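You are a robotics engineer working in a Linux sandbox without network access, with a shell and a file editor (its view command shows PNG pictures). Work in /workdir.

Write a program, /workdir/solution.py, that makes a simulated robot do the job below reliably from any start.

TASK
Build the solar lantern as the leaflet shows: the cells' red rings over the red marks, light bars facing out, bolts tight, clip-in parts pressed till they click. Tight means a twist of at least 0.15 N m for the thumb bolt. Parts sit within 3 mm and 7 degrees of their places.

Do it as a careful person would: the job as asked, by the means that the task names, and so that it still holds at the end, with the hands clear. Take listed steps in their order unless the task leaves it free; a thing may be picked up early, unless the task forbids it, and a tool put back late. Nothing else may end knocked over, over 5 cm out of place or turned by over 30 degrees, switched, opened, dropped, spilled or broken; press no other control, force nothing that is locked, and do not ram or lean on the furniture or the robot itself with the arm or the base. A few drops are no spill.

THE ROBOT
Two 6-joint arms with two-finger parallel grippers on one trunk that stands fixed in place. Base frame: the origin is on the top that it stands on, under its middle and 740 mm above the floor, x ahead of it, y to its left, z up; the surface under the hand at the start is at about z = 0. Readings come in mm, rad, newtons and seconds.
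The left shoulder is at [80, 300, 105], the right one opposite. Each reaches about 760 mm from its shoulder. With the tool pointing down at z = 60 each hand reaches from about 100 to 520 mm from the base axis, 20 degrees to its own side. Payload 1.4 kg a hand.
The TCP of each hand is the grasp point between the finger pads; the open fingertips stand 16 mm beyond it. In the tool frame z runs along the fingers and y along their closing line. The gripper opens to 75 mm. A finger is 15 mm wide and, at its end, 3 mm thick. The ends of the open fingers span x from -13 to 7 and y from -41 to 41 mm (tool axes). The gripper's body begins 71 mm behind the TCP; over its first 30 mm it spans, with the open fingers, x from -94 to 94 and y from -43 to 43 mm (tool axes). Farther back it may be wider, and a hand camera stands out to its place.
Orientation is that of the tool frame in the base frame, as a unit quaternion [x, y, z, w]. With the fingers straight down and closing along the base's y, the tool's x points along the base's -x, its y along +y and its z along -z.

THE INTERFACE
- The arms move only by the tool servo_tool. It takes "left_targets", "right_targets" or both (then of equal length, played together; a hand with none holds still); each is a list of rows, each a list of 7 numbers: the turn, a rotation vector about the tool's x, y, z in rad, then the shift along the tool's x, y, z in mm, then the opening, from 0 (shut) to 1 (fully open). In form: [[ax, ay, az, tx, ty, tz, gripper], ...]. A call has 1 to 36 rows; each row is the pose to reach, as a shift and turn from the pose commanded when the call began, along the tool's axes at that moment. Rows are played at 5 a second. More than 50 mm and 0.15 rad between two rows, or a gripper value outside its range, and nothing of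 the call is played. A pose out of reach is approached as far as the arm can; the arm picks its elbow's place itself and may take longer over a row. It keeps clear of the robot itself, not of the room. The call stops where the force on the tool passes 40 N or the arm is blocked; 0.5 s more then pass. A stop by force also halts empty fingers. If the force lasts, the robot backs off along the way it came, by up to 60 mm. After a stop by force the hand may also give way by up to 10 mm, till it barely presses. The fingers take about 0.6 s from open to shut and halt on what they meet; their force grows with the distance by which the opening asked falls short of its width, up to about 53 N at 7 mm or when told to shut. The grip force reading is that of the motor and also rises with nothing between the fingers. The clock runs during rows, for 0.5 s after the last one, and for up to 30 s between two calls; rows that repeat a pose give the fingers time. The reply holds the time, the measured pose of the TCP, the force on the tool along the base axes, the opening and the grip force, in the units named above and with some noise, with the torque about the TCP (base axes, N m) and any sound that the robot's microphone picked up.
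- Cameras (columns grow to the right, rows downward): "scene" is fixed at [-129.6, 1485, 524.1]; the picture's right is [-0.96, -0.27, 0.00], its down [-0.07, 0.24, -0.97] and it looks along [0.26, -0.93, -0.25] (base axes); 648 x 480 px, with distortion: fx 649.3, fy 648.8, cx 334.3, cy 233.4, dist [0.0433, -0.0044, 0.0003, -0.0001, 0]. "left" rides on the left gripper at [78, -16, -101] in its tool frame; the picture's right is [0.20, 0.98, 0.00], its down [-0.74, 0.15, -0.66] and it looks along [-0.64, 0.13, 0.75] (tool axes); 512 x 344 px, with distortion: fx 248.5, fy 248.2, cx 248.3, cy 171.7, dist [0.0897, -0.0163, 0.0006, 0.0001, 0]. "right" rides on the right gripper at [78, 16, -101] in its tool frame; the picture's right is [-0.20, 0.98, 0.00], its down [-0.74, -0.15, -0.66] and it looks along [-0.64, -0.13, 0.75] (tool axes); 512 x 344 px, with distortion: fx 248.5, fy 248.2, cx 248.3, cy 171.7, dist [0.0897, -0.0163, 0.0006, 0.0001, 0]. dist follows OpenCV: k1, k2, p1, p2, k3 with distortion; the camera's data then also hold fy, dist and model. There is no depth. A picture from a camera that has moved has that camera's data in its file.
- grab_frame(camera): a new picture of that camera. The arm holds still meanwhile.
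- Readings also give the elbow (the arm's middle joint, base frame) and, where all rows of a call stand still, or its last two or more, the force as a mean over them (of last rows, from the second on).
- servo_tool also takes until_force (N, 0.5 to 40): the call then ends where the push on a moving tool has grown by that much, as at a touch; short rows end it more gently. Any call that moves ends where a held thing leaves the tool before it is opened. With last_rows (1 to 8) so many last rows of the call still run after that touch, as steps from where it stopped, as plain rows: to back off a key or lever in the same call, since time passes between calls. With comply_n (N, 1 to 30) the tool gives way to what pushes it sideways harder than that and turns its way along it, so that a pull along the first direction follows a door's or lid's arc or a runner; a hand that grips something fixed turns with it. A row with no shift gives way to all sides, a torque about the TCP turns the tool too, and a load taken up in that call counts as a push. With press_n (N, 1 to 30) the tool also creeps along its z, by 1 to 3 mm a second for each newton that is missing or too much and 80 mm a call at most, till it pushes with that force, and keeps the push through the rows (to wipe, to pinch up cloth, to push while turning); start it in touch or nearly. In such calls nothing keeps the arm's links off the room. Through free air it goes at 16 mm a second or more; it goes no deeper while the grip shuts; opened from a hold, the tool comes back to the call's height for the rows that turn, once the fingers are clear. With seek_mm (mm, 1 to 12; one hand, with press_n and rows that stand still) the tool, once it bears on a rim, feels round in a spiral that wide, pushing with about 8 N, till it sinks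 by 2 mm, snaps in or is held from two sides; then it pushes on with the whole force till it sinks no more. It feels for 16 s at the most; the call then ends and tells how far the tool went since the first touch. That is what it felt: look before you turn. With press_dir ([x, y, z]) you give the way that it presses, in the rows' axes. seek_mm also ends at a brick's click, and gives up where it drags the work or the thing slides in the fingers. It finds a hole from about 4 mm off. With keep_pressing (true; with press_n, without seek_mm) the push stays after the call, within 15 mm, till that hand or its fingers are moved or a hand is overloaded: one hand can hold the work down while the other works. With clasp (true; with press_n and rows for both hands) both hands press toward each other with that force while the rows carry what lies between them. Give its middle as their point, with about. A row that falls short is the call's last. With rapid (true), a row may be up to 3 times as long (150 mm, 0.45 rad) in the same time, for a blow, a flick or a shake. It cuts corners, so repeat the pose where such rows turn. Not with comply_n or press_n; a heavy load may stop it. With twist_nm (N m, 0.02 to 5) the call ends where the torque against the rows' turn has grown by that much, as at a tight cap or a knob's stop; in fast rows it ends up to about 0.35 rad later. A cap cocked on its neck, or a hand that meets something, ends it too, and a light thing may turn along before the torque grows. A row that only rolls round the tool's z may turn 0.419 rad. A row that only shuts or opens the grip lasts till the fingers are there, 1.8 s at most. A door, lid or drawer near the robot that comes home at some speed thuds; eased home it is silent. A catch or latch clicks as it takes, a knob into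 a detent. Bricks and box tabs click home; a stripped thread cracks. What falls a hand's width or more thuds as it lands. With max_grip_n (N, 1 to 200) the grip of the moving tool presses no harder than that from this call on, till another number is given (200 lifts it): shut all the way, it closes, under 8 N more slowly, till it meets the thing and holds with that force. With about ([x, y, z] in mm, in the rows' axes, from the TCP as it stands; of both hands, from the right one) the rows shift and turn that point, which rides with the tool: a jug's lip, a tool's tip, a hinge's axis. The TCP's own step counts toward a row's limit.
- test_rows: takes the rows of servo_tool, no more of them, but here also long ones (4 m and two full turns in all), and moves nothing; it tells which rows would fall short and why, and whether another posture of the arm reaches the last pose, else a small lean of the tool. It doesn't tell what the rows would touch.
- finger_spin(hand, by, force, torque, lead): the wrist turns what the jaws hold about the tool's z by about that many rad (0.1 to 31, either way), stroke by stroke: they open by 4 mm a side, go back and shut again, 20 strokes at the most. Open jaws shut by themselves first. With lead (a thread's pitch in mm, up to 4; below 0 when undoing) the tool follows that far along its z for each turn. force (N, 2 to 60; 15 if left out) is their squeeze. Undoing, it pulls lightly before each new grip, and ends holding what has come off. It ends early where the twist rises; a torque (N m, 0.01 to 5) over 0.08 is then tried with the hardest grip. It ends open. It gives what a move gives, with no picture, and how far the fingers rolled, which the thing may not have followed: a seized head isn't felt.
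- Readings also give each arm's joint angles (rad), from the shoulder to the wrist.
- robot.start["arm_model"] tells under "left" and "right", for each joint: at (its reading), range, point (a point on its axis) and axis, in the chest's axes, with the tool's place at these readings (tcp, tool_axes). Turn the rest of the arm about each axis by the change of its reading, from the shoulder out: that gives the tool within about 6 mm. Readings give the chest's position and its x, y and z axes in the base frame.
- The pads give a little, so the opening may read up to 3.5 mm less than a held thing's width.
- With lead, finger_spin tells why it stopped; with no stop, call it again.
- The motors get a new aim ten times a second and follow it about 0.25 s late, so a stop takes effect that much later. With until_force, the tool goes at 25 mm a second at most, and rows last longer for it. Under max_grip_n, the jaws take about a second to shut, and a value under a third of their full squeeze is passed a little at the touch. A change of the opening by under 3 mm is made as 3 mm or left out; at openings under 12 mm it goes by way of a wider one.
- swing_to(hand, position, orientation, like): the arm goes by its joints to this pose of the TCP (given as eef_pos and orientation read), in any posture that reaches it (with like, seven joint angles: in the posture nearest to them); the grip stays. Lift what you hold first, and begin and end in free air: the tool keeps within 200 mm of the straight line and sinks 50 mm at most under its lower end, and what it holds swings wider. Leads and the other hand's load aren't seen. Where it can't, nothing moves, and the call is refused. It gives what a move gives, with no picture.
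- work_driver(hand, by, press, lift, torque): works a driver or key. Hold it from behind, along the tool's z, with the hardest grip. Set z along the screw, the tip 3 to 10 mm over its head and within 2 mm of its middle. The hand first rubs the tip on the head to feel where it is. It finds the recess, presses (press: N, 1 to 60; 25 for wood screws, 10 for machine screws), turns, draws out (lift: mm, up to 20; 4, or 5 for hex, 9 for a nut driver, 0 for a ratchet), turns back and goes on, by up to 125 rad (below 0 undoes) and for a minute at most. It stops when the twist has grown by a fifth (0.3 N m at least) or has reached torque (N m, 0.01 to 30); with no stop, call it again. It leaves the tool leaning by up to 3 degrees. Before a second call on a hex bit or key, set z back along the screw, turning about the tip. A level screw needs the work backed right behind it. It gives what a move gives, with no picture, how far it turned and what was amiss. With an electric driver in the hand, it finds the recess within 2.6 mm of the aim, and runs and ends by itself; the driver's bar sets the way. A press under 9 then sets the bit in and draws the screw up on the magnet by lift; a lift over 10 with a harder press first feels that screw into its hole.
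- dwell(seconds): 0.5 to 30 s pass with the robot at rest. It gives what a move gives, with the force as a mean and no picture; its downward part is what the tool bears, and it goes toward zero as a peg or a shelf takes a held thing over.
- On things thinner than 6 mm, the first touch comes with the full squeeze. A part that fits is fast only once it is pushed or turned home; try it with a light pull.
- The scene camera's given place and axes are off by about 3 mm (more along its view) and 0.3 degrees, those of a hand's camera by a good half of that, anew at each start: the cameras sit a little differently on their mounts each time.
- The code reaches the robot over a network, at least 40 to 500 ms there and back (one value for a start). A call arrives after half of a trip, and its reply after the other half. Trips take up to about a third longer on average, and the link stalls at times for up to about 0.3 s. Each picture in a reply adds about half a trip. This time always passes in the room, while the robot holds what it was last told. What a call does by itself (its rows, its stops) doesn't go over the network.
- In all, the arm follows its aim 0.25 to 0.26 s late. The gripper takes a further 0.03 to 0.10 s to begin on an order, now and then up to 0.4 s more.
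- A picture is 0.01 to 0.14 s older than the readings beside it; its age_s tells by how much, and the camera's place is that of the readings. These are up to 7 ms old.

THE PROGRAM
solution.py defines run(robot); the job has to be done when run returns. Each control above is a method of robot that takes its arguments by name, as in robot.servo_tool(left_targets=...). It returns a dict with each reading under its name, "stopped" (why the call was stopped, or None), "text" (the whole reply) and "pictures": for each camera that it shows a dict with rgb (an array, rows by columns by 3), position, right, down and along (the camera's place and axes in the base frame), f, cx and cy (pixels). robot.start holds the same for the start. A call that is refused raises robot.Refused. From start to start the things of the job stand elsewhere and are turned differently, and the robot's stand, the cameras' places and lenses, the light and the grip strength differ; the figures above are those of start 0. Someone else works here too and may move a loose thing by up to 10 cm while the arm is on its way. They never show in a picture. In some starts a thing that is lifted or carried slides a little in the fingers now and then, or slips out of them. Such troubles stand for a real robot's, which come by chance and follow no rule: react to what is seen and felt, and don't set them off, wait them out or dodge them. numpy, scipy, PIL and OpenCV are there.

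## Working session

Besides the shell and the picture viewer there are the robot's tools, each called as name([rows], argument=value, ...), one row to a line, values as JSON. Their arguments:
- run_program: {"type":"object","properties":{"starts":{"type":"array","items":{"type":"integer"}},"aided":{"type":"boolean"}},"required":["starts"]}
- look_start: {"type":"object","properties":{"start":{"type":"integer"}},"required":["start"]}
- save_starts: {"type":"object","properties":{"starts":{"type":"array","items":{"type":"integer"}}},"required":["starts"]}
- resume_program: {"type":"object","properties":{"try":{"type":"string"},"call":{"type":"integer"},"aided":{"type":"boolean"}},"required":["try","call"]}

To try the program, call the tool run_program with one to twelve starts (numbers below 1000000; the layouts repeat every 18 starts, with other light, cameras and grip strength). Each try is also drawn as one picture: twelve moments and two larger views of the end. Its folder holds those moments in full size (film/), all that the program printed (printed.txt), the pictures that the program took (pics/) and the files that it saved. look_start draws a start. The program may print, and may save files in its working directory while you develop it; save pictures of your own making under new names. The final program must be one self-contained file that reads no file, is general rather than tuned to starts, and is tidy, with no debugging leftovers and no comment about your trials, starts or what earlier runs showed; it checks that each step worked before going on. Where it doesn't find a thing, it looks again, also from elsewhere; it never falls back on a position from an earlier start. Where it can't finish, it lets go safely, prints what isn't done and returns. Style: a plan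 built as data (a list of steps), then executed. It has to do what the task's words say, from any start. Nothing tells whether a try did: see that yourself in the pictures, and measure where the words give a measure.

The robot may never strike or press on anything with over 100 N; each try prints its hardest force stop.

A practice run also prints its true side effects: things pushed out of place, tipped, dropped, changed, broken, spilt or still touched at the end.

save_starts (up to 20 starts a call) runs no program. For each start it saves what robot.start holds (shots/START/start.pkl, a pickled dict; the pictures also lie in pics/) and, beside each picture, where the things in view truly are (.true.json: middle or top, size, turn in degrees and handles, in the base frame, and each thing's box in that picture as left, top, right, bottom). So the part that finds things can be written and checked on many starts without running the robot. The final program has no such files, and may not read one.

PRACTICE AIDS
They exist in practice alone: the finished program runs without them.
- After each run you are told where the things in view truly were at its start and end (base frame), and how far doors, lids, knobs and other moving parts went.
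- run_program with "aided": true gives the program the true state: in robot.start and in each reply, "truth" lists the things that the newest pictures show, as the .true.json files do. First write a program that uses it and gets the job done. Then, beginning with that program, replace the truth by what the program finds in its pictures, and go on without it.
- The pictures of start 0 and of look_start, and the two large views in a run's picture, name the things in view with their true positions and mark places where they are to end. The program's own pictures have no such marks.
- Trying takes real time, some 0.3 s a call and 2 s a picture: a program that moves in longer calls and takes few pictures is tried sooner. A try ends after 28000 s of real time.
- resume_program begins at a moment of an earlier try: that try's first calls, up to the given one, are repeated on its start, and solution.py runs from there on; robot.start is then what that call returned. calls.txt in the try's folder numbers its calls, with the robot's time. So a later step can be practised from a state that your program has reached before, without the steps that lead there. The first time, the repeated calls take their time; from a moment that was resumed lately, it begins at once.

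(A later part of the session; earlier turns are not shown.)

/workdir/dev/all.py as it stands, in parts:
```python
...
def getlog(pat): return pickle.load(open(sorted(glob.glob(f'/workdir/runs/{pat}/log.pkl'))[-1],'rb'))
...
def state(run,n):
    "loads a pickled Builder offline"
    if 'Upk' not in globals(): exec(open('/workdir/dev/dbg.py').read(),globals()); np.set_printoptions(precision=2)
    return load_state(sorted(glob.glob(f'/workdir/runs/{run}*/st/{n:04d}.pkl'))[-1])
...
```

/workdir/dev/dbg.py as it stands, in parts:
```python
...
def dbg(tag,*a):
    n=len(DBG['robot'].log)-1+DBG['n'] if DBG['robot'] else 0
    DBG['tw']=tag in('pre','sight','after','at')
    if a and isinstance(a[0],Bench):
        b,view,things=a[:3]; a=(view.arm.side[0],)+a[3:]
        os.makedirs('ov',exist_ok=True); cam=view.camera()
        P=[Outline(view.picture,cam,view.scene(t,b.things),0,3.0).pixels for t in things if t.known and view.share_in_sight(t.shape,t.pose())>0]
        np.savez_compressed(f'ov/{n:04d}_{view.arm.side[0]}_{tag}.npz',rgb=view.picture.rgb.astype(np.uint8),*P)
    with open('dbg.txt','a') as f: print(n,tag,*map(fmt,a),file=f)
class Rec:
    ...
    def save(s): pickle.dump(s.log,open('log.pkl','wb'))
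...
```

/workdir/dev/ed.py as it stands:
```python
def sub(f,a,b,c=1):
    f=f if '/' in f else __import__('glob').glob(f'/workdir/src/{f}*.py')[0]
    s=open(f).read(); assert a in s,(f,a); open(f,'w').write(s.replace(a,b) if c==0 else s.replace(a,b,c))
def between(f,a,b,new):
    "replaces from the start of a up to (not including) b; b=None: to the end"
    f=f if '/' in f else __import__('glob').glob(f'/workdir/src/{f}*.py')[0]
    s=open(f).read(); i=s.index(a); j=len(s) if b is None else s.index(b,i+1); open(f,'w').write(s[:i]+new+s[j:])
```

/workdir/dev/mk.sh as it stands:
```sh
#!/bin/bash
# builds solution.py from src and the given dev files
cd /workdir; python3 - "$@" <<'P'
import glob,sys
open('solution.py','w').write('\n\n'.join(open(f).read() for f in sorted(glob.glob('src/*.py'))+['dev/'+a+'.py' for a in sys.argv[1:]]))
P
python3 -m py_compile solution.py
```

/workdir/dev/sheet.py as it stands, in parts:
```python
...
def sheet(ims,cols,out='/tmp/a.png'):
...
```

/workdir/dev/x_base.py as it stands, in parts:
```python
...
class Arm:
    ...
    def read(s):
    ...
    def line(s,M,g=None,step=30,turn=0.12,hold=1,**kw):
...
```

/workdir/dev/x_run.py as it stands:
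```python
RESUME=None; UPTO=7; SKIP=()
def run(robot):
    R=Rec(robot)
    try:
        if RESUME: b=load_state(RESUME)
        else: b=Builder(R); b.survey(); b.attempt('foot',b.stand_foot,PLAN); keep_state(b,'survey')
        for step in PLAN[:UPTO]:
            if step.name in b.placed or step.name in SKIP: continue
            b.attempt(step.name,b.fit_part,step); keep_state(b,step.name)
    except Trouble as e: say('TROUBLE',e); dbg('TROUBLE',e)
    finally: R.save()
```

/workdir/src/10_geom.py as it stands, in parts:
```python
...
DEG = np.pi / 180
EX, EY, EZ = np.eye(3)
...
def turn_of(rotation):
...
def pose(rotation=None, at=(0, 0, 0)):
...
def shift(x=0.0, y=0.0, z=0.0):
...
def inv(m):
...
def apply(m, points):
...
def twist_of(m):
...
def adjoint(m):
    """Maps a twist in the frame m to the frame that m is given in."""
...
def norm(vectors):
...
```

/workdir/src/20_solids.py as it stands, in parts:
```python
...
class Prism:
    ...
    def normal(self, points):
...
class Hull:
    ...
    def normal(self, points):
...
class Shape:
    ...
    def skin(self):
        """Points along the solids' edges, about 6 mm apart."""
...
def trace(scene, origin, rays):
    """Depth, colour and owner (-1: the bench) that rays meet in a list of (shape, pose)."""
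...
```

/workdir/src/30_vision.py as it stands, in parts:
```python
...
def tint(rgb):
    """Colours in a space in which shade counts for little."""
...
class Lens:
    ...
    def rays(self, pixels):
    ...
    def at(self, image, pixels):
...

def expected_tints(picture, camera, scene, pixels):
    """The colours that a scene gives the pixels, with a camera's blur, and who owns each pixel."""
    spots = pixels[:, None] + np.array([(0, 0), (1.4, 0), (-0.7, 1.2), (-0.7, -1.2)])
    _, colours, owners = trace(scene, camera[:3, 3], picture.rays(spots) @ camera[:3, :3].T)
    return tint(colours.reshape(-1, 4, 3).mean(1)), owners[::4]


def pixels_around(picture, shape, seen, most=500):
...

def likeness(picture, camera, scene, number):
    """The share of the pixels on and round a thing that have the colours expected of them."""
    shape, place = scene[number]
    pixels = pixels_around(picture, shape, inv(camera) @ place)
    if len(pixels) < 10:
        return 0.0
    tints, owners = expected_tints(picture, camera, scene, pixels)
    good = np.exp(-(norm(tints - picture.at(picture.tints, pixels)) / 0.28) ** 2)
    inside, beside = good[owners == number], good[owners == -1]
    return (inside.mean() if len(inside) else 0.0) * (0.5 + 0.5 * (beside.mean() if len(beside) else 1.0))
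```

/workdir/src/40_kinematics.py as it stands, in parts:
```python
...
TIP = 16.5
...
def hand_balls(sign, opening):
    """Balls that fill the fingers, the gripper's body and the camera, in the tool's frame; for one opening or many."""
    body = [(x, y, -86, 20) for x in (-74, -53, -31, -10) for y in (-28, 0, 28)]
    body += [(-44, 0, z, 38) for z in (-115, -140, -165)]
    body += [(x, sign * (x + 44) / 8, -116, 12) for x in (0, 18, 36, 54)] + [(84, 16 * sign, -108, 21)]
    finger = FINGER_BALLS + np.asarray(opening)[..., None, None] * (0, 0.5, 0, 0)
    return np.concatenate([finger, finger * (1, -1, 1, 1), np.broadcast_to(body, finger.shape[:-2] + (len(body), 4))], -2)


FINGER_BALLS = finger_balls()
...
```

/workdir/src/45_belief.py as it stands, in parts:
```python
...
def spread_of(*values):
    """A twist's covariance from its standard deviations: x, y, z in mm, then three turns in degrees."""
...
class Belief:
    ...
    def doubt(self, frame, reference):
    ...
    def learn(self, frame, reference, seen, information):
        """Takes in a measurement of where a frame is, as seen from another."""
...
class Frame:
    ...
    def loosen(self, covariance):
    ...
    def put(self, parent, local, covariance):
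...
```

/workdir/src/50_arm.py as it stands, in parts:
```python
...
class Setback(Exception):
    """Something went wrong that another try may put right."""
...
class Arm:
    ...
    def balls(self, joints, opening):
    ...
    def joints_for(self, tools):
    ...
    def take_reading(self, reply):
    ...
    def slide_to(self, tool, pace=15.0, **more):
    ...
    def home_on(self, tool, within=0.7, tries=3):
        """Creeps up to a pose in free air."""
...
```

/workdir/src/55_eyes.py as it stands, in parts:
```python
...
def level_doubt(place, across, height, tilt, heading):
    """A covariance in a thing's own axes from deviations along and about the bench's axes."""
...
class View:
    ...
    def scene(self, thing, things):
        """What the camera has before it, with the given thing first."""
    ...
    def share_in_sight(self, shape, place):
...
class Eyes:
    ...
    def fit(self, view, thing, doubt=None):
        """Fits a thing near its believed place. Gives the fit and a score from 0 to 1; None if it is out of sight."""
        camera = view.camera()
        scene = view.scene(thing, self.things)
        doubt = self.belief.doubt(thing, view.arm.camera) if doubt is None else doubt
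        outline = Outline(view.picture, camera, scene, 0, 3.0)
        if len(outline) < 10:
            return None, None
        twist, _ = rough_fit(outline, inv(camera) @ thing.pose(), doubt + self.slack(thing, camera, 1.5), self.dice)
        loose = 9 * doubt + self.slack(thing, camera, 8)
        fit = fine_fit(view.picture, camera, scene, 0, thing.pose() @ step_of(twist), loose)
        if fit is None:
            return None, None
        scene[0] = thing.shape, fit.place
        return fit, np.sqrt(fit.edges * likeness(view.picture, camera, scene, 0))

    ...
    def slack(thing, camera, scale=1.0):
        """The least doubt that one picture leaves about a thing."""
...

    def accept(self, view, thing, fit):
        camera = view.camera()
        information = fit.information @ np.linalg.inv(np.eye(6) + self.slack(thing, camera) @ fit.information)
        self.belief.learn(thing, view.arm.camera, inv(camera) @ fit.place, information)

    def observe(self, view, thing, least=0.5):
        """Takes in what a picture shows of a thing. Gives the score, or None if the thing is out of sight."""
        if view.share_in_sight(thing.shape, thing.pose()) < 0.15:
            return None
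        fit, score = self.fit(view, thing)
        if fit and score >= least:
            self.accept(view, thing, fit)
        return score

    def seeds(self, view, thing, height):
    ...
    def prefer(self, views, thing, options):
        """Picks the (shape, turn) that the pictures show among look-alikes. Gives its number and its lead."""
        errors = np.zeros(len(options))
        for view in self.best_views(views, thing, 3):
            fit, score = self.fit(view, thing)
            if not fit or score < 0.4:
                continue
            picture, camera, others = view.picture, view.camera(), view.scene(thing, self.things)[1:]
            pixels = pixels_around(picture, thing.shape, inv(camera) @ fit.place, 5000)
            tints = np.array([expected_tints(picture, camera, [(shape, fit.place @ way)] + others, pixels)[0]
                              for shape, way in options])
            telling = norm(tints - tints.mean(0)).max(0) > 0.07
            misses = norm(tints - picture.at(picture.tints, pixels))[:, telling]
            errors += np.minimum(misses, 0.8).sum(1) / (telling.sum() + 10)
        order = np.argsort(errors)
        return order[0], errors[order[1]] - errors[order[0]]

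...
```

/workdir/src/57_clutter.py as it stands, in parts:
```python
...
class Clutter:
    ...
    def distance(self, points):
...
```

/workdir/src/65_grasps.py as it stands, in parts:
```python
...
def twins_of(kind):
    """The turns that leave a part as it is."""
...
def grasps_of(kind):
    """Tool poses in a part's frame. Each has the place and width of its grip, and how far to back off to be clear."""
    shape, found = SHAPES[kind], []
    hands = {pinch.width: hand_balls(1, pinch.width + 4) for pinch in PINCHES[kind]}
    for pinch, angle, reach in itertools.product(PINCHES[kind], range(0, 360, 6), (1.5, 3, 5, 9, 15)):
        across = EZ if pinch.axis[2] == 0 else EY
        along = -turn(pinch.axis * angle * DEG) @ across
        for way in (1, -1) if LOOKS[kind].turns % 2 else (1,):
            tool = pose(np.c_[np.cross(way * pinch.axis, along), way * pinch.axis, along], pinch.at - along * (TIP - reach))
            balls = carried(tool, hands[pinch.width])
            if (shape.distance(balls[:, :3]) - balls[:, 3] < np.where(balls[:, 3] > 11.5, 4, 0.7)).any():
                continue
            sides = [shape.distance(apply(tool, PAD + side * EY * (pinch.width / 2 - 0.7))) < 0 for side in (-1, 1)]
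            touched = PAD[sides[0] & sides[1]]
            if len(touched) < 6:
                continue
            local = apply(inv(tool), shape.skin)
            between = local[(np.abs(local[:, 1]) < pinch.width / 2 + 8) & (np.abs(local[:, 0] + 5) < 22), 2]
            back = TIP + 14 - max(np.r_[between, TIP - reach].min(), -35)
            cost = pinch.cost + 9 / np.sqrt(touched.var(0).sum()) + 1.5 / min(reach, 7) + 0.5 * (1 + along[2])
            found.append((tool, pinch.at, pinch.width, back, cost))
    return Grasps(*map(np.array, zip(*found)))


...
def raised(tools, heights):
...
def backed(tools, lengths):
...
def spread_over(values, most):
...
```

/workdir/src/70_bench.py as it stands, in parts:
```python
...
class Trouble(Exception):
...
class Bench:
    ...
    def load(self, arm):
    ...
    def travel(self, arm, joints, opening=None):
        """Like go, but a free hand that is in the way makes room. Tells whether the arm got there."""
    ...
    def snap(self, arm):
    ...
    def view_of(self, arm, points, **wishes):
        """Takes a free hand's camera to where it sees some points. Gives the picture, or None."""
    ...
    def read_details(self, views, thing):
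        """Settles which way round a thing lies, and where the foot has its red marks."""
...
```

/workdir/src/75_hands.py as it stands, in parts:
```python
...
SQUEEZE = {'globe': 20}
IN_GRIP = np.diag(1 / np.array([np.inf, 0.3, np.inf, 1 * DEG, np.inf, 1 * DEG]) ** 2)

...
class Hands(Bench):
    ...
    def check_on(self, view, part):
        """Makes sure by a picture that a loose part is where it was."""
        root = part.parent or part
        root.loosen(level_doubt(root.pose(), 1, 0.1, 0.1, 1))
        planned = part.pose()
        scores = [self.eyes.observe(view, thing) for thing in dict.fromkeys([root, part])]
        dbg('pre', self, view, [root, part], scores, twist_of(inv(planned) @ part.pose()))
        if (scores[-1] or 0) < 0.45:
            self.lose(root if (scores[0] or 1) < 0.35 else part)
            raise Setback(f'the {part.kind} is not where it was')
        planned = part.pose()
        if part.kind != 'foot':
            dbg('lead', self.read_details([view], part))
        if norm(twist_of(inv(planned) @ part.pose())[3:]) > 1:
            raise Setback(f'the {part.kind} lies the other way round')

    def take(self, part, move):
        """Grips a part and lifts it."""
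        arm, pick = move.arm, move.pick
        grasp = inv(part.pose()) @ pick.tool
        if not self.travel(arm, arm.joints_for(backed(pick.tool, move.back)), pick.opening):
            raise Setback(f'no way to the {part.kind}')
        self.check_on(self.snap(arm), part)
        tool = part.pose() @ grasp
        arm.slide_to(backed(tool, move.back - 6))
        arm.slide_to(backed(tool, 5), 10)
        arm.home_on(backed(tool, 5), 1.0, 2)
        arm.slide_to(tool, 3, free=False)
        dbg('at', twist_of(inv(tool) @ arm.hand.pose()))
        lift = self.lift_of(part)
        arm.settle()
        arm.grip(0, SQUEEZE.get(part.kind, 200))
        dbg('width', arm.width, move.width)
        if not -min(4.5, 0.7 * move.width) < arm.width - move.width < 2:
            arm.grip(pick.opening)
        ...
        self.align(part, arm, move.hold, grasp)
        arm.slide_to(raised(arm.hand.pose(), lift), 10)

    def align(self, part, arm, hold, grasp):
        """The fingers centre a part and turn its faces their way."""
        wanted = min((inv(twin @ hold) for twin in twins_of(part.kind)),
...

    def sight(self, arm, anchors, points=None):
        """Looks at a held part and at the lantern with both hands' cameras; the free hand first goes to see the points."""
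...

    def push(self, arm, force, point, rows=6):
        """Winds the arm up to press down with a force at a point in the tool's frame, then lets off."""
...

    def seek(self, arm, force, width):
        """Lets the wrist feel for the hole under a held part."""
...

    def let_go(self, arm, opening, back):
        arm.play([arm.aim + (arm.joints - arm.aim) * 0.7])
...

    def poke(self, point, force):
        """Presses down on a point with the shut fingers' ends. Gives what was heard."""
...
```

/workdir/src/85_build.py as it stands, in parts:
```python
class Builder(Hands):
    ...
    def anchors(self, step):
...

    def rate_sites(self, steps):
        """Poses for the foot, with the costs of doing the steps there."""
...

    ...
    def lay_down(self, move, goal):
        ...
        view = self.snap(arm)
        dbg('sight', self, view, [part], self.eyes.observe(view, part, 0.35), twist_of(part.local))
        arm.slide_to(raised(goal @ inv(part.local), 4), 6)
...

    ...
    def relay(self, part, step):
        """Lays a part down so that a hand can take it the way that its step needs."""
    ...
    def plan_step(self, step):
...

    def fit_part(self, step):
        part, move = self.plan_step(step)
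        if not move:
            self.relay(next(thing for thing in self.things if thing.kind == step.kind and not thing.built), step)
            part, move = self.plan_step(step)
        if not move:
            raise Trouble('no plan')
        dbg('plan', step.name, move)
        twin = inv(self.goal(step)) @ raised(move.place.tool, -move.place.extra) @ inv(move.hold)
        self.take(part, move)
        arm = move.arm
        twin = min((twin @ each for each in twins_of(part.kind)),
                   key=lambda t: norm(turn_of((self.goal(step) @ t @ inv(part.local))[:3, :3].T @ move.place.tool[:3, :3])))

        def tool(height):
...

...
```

View /tmp/a.png

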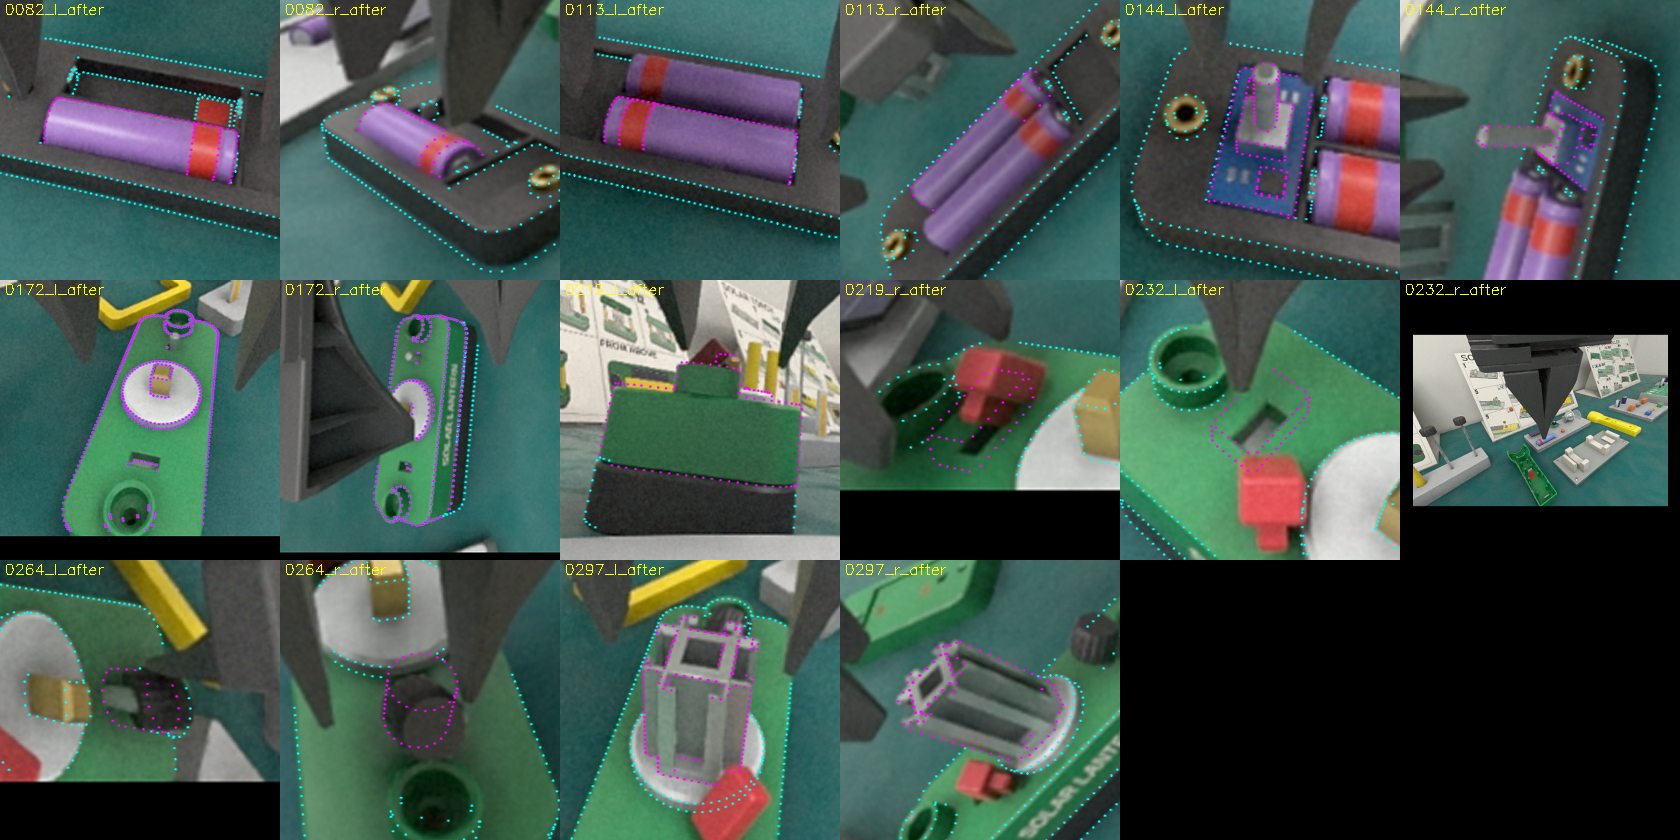

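```bash
cd /workdir; python3 - <<'P'
import pickle
log=pickle.load(open('runs/014_start0/log.pkl','rb'))
for n in (74,75,164,165,194,195,196,197,198,214,215,256,257,258):
    name,kw,r=log[n]; s='left' if 'left_targets' in kw else 'right'
    print(n,r['time'],len(kw[s+'_targets']),r[s+'_eef_pos'],r[s+'_contact_force'],r[s+'_joint angles'],r[s+'_gripper_width'])
P
python3 dev/ov.py 014 190 255 5 330 only=sight,pre
```

```text
74 159.2 4 [326.5, 38.9, 37.3] [0.3, 0.8, 5.1] [0.677, 0.517, 0.0, 1.522, 1.15, 1.604, 1.258] 63.8
75 162.4 5 [326.3, 39.0, 32.6] [0.9, 1.3, 0.2] [0.677, 0.515, 0.0, 1.541, 1.127, 1.602, 1.26] 63.8
164 297.2 9 [338.5, 40.6, 40.5] [3.2, -3.8, 6.7] [0.768, 0.585, 0.0, 1.395, 1.124, 1.555, -0.216] 55.8
165 304.2 5 [340.5, 42.3, 35.2] [0.1, 0.4, -0.6] [0.757, 0.538, 0.0, 1.485, 1.028, 1.543, -0.229] 55.8
194 360.2 3 [342.2, 364.5, 32.9] [0.3, -0.7, 1.2] [0.244, 0.346, 0.0, 2.077, 0.96, 2.194, -1.241] 37.9
195 361.7 4 [343.7, 368.6, 27.5] [0.2, -4.0, 5.1] [0.23, 0.351, 0.0, 2.091, 0.925, 2.197, -1.274] 37.9
196 362.8 2 [343.7, 368.7, 27.3] [0.9, -4.3, 11.3] [0.229, 0.351, 0.0, 2.093, 0.923, 2.196, -1.272] 37.9
197 364.0 2 [343.1, 368.9, 26.6] [2.4, -6.8, 14.8] [0.227, 0.347, 0.0, 2.098, 0.916, 2.192, -1.272] 37.9
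198 365.8 5 [343.9, 368.8, 26.0] [1.0, -6.0, 11.3] [0.225, 0.346, 0.0, 2.096, 0.915, 2.189, -1.283] 37.9
214 392.3 7 [320.4, 73.4, 44.9] [0.1, 1.0, 2.7] [0.56, -0.15, 0.0, 2.546, -0.127, 1.18, -0.248] 18.8
215 406.8 5 [315.7, 73.6, 46.4] [2.5, -3.2, 6.5] [0.579, -0.209, 0.0, 2.698, -0.367, 1.206, -0.243] 18.8
256 477.2 7 [356.9, 0.7, 66.3] [0.9, 2.5, 5.8] [0.876, 0.599, 0.0, 1.271, 1.208, 1.534, -1.215] 14.8
257 494.1 5 [358.0, -0.7, 65.8] [0.9, -0.3, 7.5] [0.873, 0.567, 0.0, 1.321, 1.159, 1.539, -1.216] 14.8
258 496.4 8 [354.1, -0.8, 56.1] [-1.3, -1.0, 27.2] [0.878, 0.588, 0.0, 1.328, 1.159, 1.532, -1.222] 14.8
```

View /tmp/a.png

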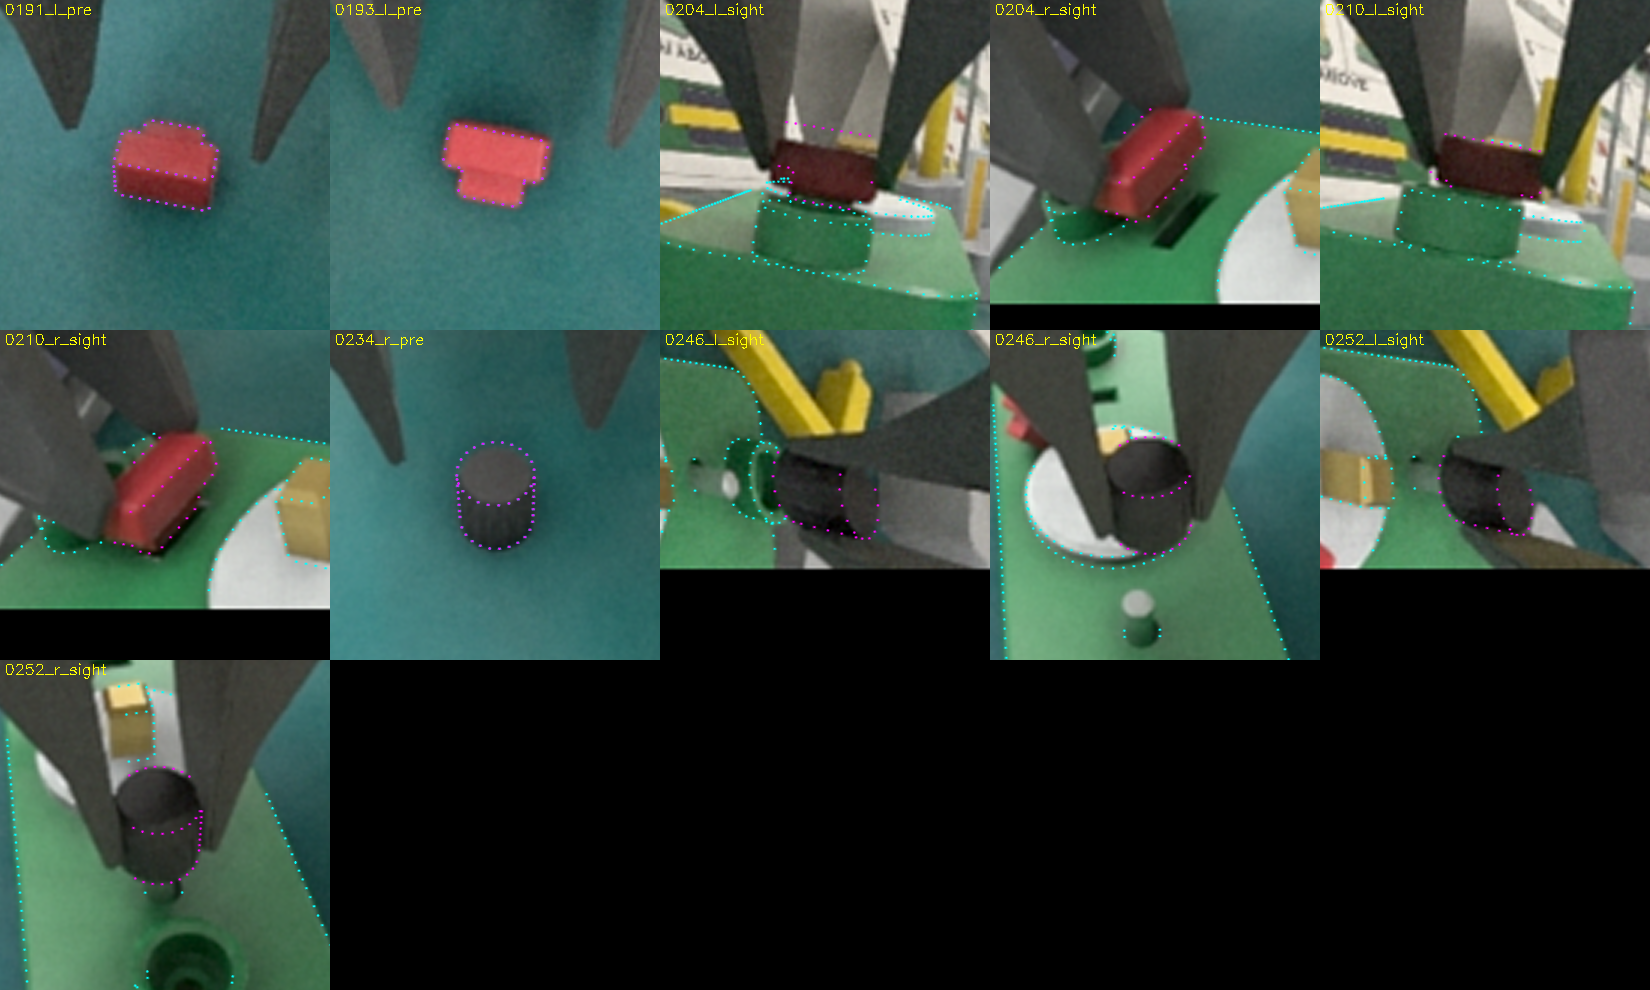

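```bash
cd /workdir; cat > /tmp/t.py <<'P'
exec(open('/workdir/dev/all.py').read())
b=state('014',232); log=getlog('014*')
L,R=b.arms
L.take_reading(log[197][2]); print(L.hand.pose())
A=L.balls(L.joints,L.width); o=np.argsort(A[:,2]-A[:,3])[:4]; print(A[o],apply(inv(L.hand.pose()),A[o,:3]))
for t in b.things:
    d=t.shape.distance(apply(inv(t.pose()),A[:,:3]))-A[:,3]
    if d.min()<40: print(t.kind,d.min(),A[d.argmin()],apply(inv(L.hand.pose()),A[d.argmin(),:3]))
d=b.clutter.distance(A[:,:3])-A[:,3]; print('clutter',d.min(),A[d.argmin()])
print(log[197][2]['text'])
P
python3 /tmp/t.py; python3 dev/ov.py 014 190 194 2 700 only=pre full plain
```

```text
[[  0.     1.     0.01 347.54]
 [  0.81  -0.01   0.58 365.31]
 [  0.58   0.01  -0.81  25.09]
 [  0.     0.     0.     1.  ]]
[[ 52.65 303.3   39.    52.  ]
 [327.29 370.58   9.89   1.45]
 [368.1  370.16  10.16   1.45]
 [326.89 367.06  11.06   1.81]] [[ -43.75 -294.14  -50.71]
 [  -4.65  -20.4    15.2 ]
 [  -4.65   20.4    15.2 ]
 [  -6.84  -20.76   12.2 ]]
tray 5.218632147445687 [315.78 269.09  22.69  10.94] [-79.81 -30.78 -54.38]
panel 8.400817753830461 [315.46 260.49  32.68  11.01] [-80.99 -30.94 -67.51]
clutter -16.64916229248047 [ 52.65 303.3   39.    52.  ]
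time: 364.0
left_eef_pos: [343.1, 368.9, 26.6]
left_orientation: [0.669, 0.67, 0.212, -0.242]
left_contact_force: [2.4, -6.8, 14.8]
left_torque: [-1.79, 0.51, 0.38]
left_gripper_width: 37.9
left_grip_force: 0.1
left_joint angles: [0.227, 0.347, 0.0, 2.098, 0.916, 2.192, -1.272]
left_elbow: [167.1, 275.1, 353.1]
right_eef_pos: [252.2, -388.7, 203.7]
right_orientation: [0.217, 0.956, -0.031, 0.194]
right_contact_force: [0.6, 0.1, -0.2]
right_torque: [-0.01, 0.01, -0.03]
right_gripper_width: 0.0
right_grip_force: 41.2
right_joint angles: [-0.454, -0.37, 0.0, 1.812, 1.306, 1.543, -0.002]
right_elbow: [-8.0, -267.0, 351.1]
left joints allow a turn about the tool's z of: [0.698, -3.491]
chest position: [-0.0, -0.0, 104.9]
chest axes: [[1.0, 0.0, 0.0002], [0.0, 1.0, 0.0001], [-0.0002, -0.0001, 1.0]]
```

View /tmp/a.png

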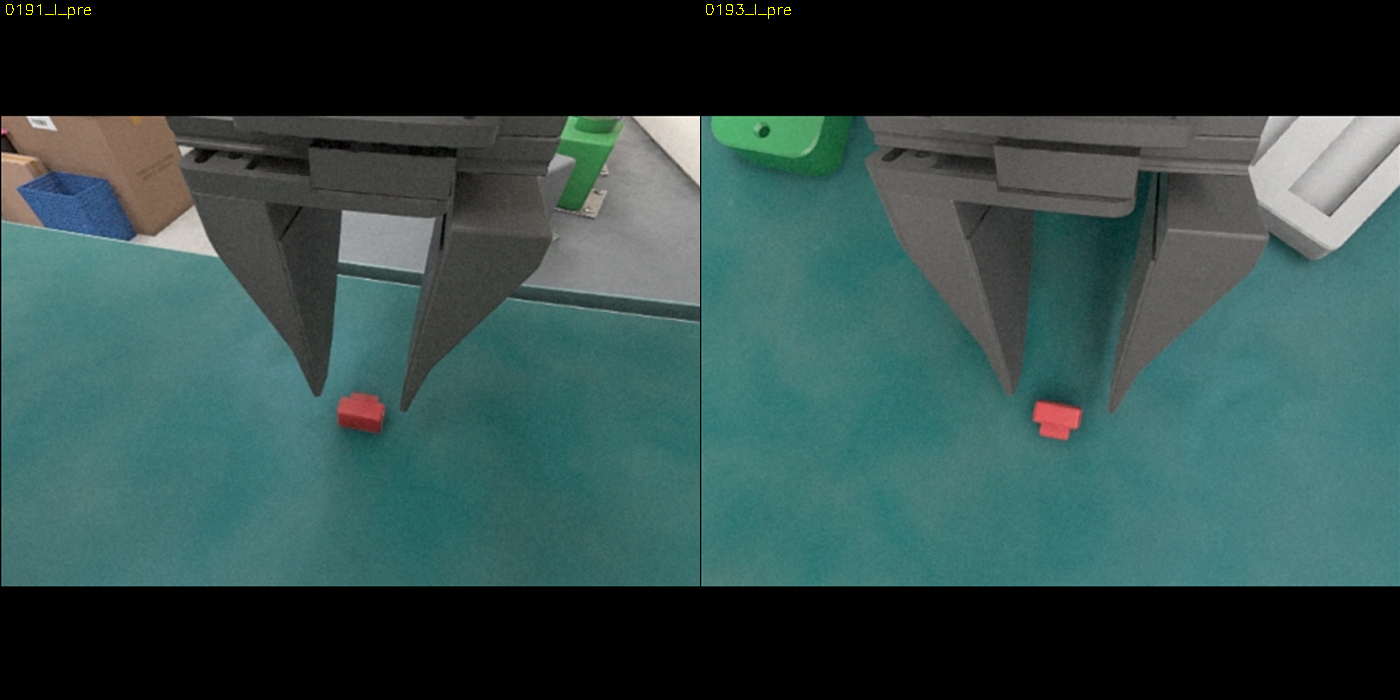

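```bash
cd /workdir
python3 - <<'P'
import sys; sys.path.insert(0,'dev')
from ed import *
sub('40','''    finger = FINGER_BALLS + np.asarray(opening)[..., None, None] * (0, 0.5, 0, 0)
    return np.concatenate([finger, finger * (1, -1, 1, 1), np.broadcast_to(body, finger.shape[:-2] + (len(body), 4))], -2)
''','''    finger = padded(FINGER_BALLS) + np.asarray(opening)[..., None, None] * (0, 0.5, 0, 0)
    body = np.broadcast_to(padded(np.array(body, float)), finger.shape[:-2] + (len(body), 4))
    return np.concatenate([finger, finger * (1, -1, 1, 1), body], -2)


def padded(balls):
    """The farther from the fingers' ends, the less surely the hand's place is known."""
    return balls + np.clip(0.06 * (norm(balls[:, :3] - TIP * EZ) - 35), 0, 5)[:, None] * (0, 0, 0, 1)
''')
sub('65','''            if (shape.distance(balls[:, :3]) - balls[:, 3] < np.where(balls[:, 3] > 11.5, 4, 0.7)).any():''','''            if (shape.distance(balls[:, :3]) - balls[:, 3] < np.where(balls[:, 3] > 9, -2, 0.3)).any():''')
sub('30','''def expected_tints(picture, camera, scene, pixels):
    """The colours that a scene gives the pixels, with a camera's blur, and who owns each pixel."""
    spots = pixels[:, None] + np.array([(0, 0), (1.4, 0), (-0.7, 1.2), (-0.7, -1.2)])
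    _, colours, owners = trace(scene, camera[:3, 3], picture.rays(spots) @ camera[:3, :3].T)
    return tint(colours.reshape(-1, 4, 3).mean(1)), owners[::4]
''','''def expected_colours(picture, camera, scene, pixels):
    """The colours that a scene gives the pixels, with a camera's blur, and who owns each pixel."""
    spots = pixels[:, None] + np.array([(0, 0), (1.4, 0), (-0.7, 1.2), (-0.7, -1.2)])
    _, colours, owners = trace(scene, camera[:3, 3], picture.rays(spots) @ camera[:3, :3].T)
    return colours.reshape(-1, 4, 3).mean(1), owners[::4]
''')
between('30','def likeness(',None,'''def likeness(picture, camera, scene, number, shades=(1,)):
    """The share of the pixels on and round a thing that have the colours expected of them, in the best of some shades."""
    shape, place = scene[number]
    pixels = pixels_around(picture, shape, inv(camera) @ place)
    if len(pixels) < 10:
        return 0.0
    colours, owners = expected_colours(picture, camera, scene, pixels)
    good = np.exp(-(norm(tint(np.multiply.outer(shades, colours)) - picture.at(picture.tints, pixels)) / 0.28) ** 2)
    inside, beside = (good[:, owners == owner].mean(1).max() if owner in owners else 1.0 * (owner < 0) for owner in (number, -1))
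    return inside * (0.5 + 0.5 * beside)
''')
sub('55','''tints = np.array([expected_tints(picture, camera, [(shape, fit.place @ way)] + others, pixels)[0]
                              for shape, way in options])''','''tints = np.array([tint(expected_colours(picture, camera, [(shape, fit.place @ way)] + others, pixels)[0])
                              for shape, way in options])''')
sub('55','''        return fit, np.sqrt(fit.edges * likeness(view.picture, camera, scene, 0))''','''        shades = (1,) if thing.parent is None else (1, 0.7, 0.45)
        return fit, np.sqrt(fit.edges * likeness(view.picture, camera, scene, 0, shades))''')
sub('55','''    def accept(self, view, thing, fit):
        camera = view.camera()
        information = fit.information @ np.linalg.inv(np.eye(6) + self.slack(thing, camera) @ fit.information)
        self.belief.learn(thing, view.arm.camera, inv(camera) @ fit.place, information)

    def observe(self, view, thing, least=0.5):
        """Takes in what a picture shows of a thing. Gives the score, or None if the thing is out of sight."""
        if view.share_in_sight(thing.shape, thing.pose()) < 0.15:
            return None
        fit, score = self.fit(view, thing)
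        if fit and score >= least:
            self.accept(view, thing, fit)
        return score
''','''    def accept(self, view, thing, fit, shaken=None):
        """Believes in a fit. If it comes as a surprise, the thing has moved, and its doubt first grows by shaken."""
        camera = view.camera()
        information = fit.information @ np.linalg.inv(np.eye(6) + self.slack(thing, camera) @ fit.information)
        miss = twist_of(inv(thing.pose()) @ fit.place)
        surprise = miss @ np.linalg.solve(np.eye(6) + information @ self.belief.doubt(thing, view.arm.camera), information @ miss)
        thing.surprise = surprise
        if shaken is not None and surprise > 30:
            thing.loosen(shaken)
        self.belief.learn(thing, view.arm.camera, inv(camera) @ fit.place, information)

    def observe(self, view, thing, least=0.5, shaken=None):
        """Takes in what a picture shows of a thing. Gives the score, or None if the thing is out of sight."""
        if view.share_in_sight(thing.shape, thing.pose()) < 0.15:
            return None
        fit, score = self.fit(view, thing)
        if shaken is not None and fit and score < 0.6:
            other_fit, other_score = self.fit(view, thing, self.belief.doubt(thing, view.arm.camera) + shaken)
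            if other_fit and other_score > score + 0.08:
                fit, score = other_fit, other_score
        if fit and score >= least:
            self.accept(view, thing, fit, shaken)
        return score
''')
between('75','    def sight(self','    def push(','''    def see_held(self, view, part):
        """Follows a held part, which may have slid between the fingers."""
        to_part = adjoint(inv(part.local))
        part.loosen(to_part @ CREEP @ to_part.T)
        return self.eyes.observe(view, part, 0.38, to_part @ SLIDE @ to_part.T)

    def see_lying(self, view, thing):
        """Follows a thing on the bench, which may have been nudged."""
        return self.eyes.observe(view, thing, 0.42, level_doubt(thing.pose(), 5, 0.05, 0.05, 4))

''')
between('75','    def seek(self','    def let_go(','')
sub('75','''IN_GRIP =''','''CREEP, SLIDE = spread_of(0.2, 0.05, 0.2, 0.1, 0.3, 0.1), spread_of(4, 0.2, 4, 0.5, 8, 0.5)
IN_GRIP =''')
sub('75','''        root.loosen(level_doubt(root.pose(), 1, 0.1, 0.1, 1))
        planned = part.pose()
        scores = [self.eyes.observe(view, thing) for thing in dict.fromkeys([root, part])]
''','''        root.loosen(level_doubt(root.pose(), 0.5, 0.05, 0.05, 0.5))
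        planned = part.pose()
        scores = [self.see_lying(view, root)] + ([self.eyes.observe(view, part, 0.45)] if part.parent else [])
''')
sub('75','''        if part.kind != 'foot':
            dbg('lead', self.read_details([view], part))
''','''        if part.kind != 'foot':
            self.read_details([view], part)
''')
sub('75','''        arm.home_on(backed(tool, 5), 1.0, 2)
''','''        if norm(twist_of(inv(backed(tool, 5)) @ arm.hand.pose())[:3]) > 5:
            arm.slide_to(backed(tool, move.back), 10)
            raise Setback(f'something is in the way to the {part.kind}')
        arm.home_on(backed(tool, 5), 1.0, 2)
''')
sub('75','''        arm.slide_to(raised(arm.hand.pose(), lift), 10)
''','''        arm.slide_to(raised(arm.hand.pose(), lift), 10)
        view = self.snap(arm)
        dbg('held', self, view, [part], self.see_held(view, part), getattr(part, 'surprise', 0), twist_of(inv(part.local) @ inv(grasp)))
''')
sub('85','''self.eyes.observe(view, part, 0.35), twist_of(part.local))''','''self.see_held(view, part))''')
between('85','    def fit_part(self',None,'''    def fit_part(self, step):
        part, move = self.plan_step(step)
        if not move:
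            self.relay(next(thing for thing in self.things if thing.kind == step.kind and not thing.built), step)
            part, move = self.plan_step(step)
        if not move:
            raise Trouble('no plan')
        dbg('plan', step.name, move)
        self.take(part, move)
        fitting = Fitting(self, step, move)
        fitting.approach()
        fitting.insert()
        fitting.finish()
''')
open('src/83_fitting.py','w').write('''# ---------------------------------------------------------------- fitting a held part

class Fitting:
    """A held part on its way into its seat. Heights are those of the part over its seat."""

    def __init__(self, builder, step, move):
        self.builder, self.step, self.move = builder, step, move
        self.arm, self.part = move.arm, move.arm.held
        wanted = (inv(builder.goal(step)) @ move.place.tool @ self.part.local)[:3, :3]
        self.twin = max(twins_of(step.kind), key=lambda twin: np.trace(twin[:3, :3].T @ wanted))

    def goal(self):
        return self.builder.goal(self.step) @ self.twin

    def tool(self, height, aside=(0, 0)):
        return shift(*aside, height) @ self.goal() @ inv(self.part.local)

    def offset(self):
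        return self.part.pose()[:3, 3] - self.goal()[:3, 3]

    def tilt(self):
        return turn_of(self.part.pose()[:3, :3] @ self.goal()[:3, :3].T) / DEG

    def tip(self):
        return apply(self.part.local, (0, 0, self.part.shape.low[2]))

    def sight(self, helper):
        """Looks at the part and at the lantern with both hands' cameras."""
        builder = self.builder
        for view in [helper] * bool(helper) + [builder.snap(self.arm)]:
            scores = builder.see_lantern(view, self.step), builder.see_held(view, self.part)
            dbg('sight', builder, view, [*builder.anchors(self.step), self.part], *scores, getattr(self.part, 'surprise', 0), self.offset(), self.tilt())

    def approach(self):
        builder, arm, step, part = self.builder, self.arm, self.step, self.part
        if not builder.travel(arm, arm.joints_for(self.tool(step.entry + 12))):
            raise Trouble('no way to the lantern')
        end = spread_over(part.shape.skin[part.shape.skin[:, 2] < part.shape.low[2] + 25], 20)
        points = np.vstack([apply(part.pose(), end), apply(raised(self.goal(), step.entry), end)])
        self.sight(builder.view_of(arm.other, points, pitch=30, unlike=[arm.camera.pose()[:3, 3]]))
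        arm.slide_to(self.tool(step.entry + 3), 4)
        self.sight(builder.snap(arm.other))

    def peck(self, entry, aside, release):
        arm = self.arm
        arm.slide_to(self.tool(entry + 2.5, aside), 3)
        arm.home_on(self.tool(entry + 2.5, aside), 0.6, 1)
        before = self.offset()
        arm.slide_to(self.tool(entry - 6, aside), 2, free=False)
        return before, self.offset()

    def insert(self):
        step, arm, release = self.step, self.arm, self.move.place.extra
        aside = np.zeros(2)
        for entry in [step.entry] + [5] * (step.kind == 'deck'):
            results = []
            for x, y in np.random.default_rng(0).uniform(-2.2, 2.2, (PECKS, 2)):
                before, after = self.peck(entry, aside + (x, y), release)
                results.append(np.r_[x, y, before, after])
            results = np.array(results)
            np.save(f'peck_{step.name}_{entry}.npy', results)
            best = results[:, 7] < min(entry - 1.5, results[:, 7].min() + 1) if len(results) else []
            aside = results[best, 5:7].mean(0) if any(best) else aside
            for attempt in range(12):
                before, after = self.peck(entry, aside + np.random.default_rng(attempt).normal(0, 0.1 * attempt, 2), release)
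                dbg('peck', before, after)
                if after[2] < entry - 1.2:
                    break
        if release < entry - 5:
            arm.slide_to(self.tool(release - 2, aside), 4, free=False)
            dbg('home', self.offset())

    def finish(self):
        builder, step, arm, part, move = self.builder, self.step, self.arm, self.part, self.move
        if move.place.extra == 0 and step.press:
            for force in (8, 16, step.press):
                builder.push(arm, force, self.tip())
            dbg('pressed', self.offset())
        host, seat = builder.placed[step.host]
        part.put(host, inv(seat) @ step.seat @ self.twin, spread_of(0.7, 0.7, 3, 2, 2, 2))
        builder.let_go(arm, move.place.opening, move.back)
        part.built = True
        builder.placed[step.name] = part, step.seat @ self.twin
        for again in range(1 + bool(move.place.extra > 0 and step.press)):
            if again:
                builder.poke(apply(part.pose(), (0, 0, part.shape.high[2])), step.press)
                part.loosen(spread_of(0.3, 0.3, 3, 1, 1, 1))
            for view in (builder.snap(arm), builder.snap(arm.other)):
                scores = builder.see_lantern(view, step), builder.eyes.observe(view, part, 0.38)
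                dbg('after', builder, view, [*builder.anchors(step), part], *scores, twist_of(inv(self.goal()) @ part.pose()))
''')
sub('85','''    def rate_sites(''','''    def see_lantern(self, view, step):
        """Follows the lantern by the parts of it that matter for a step. Gives their scores."""
        self.foot.loosen(level_doubt(self.foot.pose(), 0.6, 0.02, 0.02, 0.5))
        return [self.eyes.observe(view, thing, 0.42) for thing in self.anchors(step) if not thing.held_by(self.arms)]

    def rate_sites(''')
sub('85',' if not thing.held_by(self.arms)]',']')
s=open('dev/x_run.py').read().replace("RESUME=None; UPTO=7; SKIP=()","RESUME='/workdir/runs/014_start0/st/0144.pkl'; UPTO=7; SKIP=(); PECKS=30")
open('dev/x_run.py','w').write(s)
sub('dev/dbg.py',"('pre','sight','after','at')","('pre','after','at','held')")
P
dev/mk.sh dbg x_run; sed -n 140,147p runs/014_start0/calls.txt | cut -c1-150
```

```text
140 261.8 s servo_tool
141 263.5 s servo_tool
142 265.6 s servo_tool
143 265.8 s grab_frame
144 266.1 s grab_frame
145 270.1 s servo_tool
146 270.3 s grab_frame
147 272.0 s servo_tool
```

resume_program(try="014_start0", call=144, aided=true)

```text
start 0: the program ran to its end; ended at 619 s after 210 calls; force stops 0; side effects: none; picture: runs/015_start0/film.png
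truly, at the start (base frame, mm): lantern foot middle [282.0, 14.0, 10.0], turned 174.0 degrees; dimmer board middle [207.0, 176.0, 37.0], turned -122.0 degrees; lantern deck middle [415.0, 238.0, 20.0], turned -84.0 degrees; lamp core middle [410.0, 117.0, 19.0], turned -119.0 degrees; light bar middle [373.0, -101.0, 29.0], turned -95.0 degrees; light bar middle [369.0, -143.0, 29.0], turned -95.0 degrees; light bar middle [365.0, -185.0, 29.0], turned -95.0 degrees; light bar middle [361.0, -227.0, 29.0], turned -95.0 degrees; mirror disc middle [206.0, -87.0, 9.0], turned -91.0 degrees; lantern pillar middle [452.0, -160.0, 54.0], turned -83.0 degrees; lantern pillar middle [459.0, -208.0, 54.0], turned -83.0 degrees; lantern roof middle [501.0, 213.0, 8.0], turned -92.0 degrees; lantern cell middle [235.0, 248.0, 16.0], turned -122.0 degrees; lantern cell middle [265.0, 229.0, 16.0], turned 58.0 degrees; port stopper middle [264.0, -134.0, 6.0], turned 24.0 degrees; thumb bolt middle [466.0, -258.0, 74.0], turned -82.0 degrees
truly, at the end (base frame, mm): lantern foot middle [338.0, 29.0, 10.0], turned -58.0 degrees; dimmer board middle [357.0, -4.0, 29.0], turned 122.0 degrees; lantern deck middle [338.0, 29.0, 35.0], turned -58.0 degrees; lamp core middle [410.0, 117.0, 19.0], turned -119.0 degrees; light bar middle [373.0, -101.0, 29.0], turned -95.0 degrees; light bar middle [369.0, -143.0, 29.0], turned -95.0 degrees; light bar middle [365.0, -185.0, 29.0], turned -95.0 degrees; light bar middle [361.0, -227.0, 29.0], turned -95.0 degrees; lantern globe middle [196.0, -213.0, 37.0], turned -172.0 degrees; mirror disc middle [206.0, -87.0, 9.0], turned -91.0 degrees; lantern pillar middle [452.0, -160.0, 54.0], turned -83.0 degrees; lantern pillar middle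 [459.0, -208.0, 54.0], turned -83.0 degrees; lantern roof middle [501.0, 213.0, 8.0], turned -92.0 degrees; port stopper middle [264.0, -134.0, 6.0], turned 24.0 degrees; thumb bolt middle [466.0, -258.0, 74.0], turned -82.0 degrees; thumb bolt middle [473.0, -310.0, 74.0], turned -82.0 degrees
TROUBLE no plan
```

```bash
cd /workdir; cut -c1-200 runs/015_start0/dbg.txt; cat > dev/pecks.py <<'P'
import sys,glob,numpy as np,cv2
sys.path.insert(0,'/workdir/dev')
from sheet import sheet
ims=[]
for run in sys.argv[1:]:
  for f in sorted(glob.glob(f'/workdir/runs/{run}*/peck_*.npy'),key=__import__('os').path.getmtime):
    r=np.load(f); entry=float(f[:-4].split('_')[-1]); im=np.zeros((360,360,3),np.uint8); P=lambda p:(int(180+45*p[0]),int(180-45*p[1]))
    if not len(r): continue
    for k in range(-3,4): cv2.line(im,P((k,-4)),P((k,4)),(50,50,50) if k else (100,100,100)); cv2.line(im,P((-4,k)),P((4,k)),(50,50,50) if k else (100,100,100))
    for x in r:
        d=entry-x[7]; c=(0,255,0) if d>2.5 else (0,255,255) if d>1.2 else (80,80,255)
        cv2.circle(im,P(x[2:4]),4,c,-1); cv2.line(im,P(x[2:4]),P(x[5:7]),c); cv2.putText(im,f'{d:.1f}',P(x[5:7]),0,0.35,c)
    cv2.putText(im,f.split('/')[-1][5:-4],(4,14),0,0.5,(255,255,255)); ims.append(im)
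sheet(ims,min(4,len(ims)))
P
python3 dev/pecks.py 015
```

```text
144 plan deck left c3.0 w56 | lean 6 x0 o74 c0.8 | lean 5 x0 o68 c0.6
146 pre l [0.81] [-1.1  2.1 -0.  -0.1 -0.   0.3]
151 at [ 0.2  0.8 -0.3 -0.  -0.2 -0.3]
152 width 55.80 56
154 held l 0.72 1.04 [-1.   0.  -1.1  0.3 -0.   0.3]
158 sight r [0.66] 0.47 46.48 [ 0.1 -1.1 45.5] [ 1.2 -1.6 -0.8]
158 sight l [None] 0.67 17.10 [-0.9 -1.4 45.2] [ 0.4 -0.7 -0.8]
161 sight r [0.66] 0.49 13.31 [-0.7 -0.5 33.2] [0.5 0.2 0.2]
161 sight l [None] 0.69 5.43 [-1.4 -0.4 32.9] [0.2 0.4 0.2]
250 peck [-0.8 -2.1 33.4] [-0.5 -0.7 21.8]
343 peck [0.7 0.4 9.4] [-0.4 -1.6  0.9]
344 pushed [-0.2  0.3 -0.9] [-0.6  0.7 10.3]
345 let off [ 0.2  0.2 -0.3] [-2.6  2.9  0.8]
346 pushed [-0.6  0.3 -1. ] [-1.2  0.4 16. ]
347 let off [ 0.   0.2 -0.1] [-0.5  0.4  3.5]
348 pushed [-2.1  1.8 -3. ] [-0.1  0.4 26.3]
349 let off [-0.1  0.1 -0.3] [-0.7  0.9  4.6]
349 pressed [-0.2 -1.1  0.2]
354 after l [None 0.83] 0.83 [ 0.   0.2  0.4  0.2 -0.6  0.2]
354 after r [0.84 0.71] 0.71 [ 0.6 -0.  -0.2  0.1 -0.4  1.4]
354 STATE deck t=333
354 TROUBLE no plan
```

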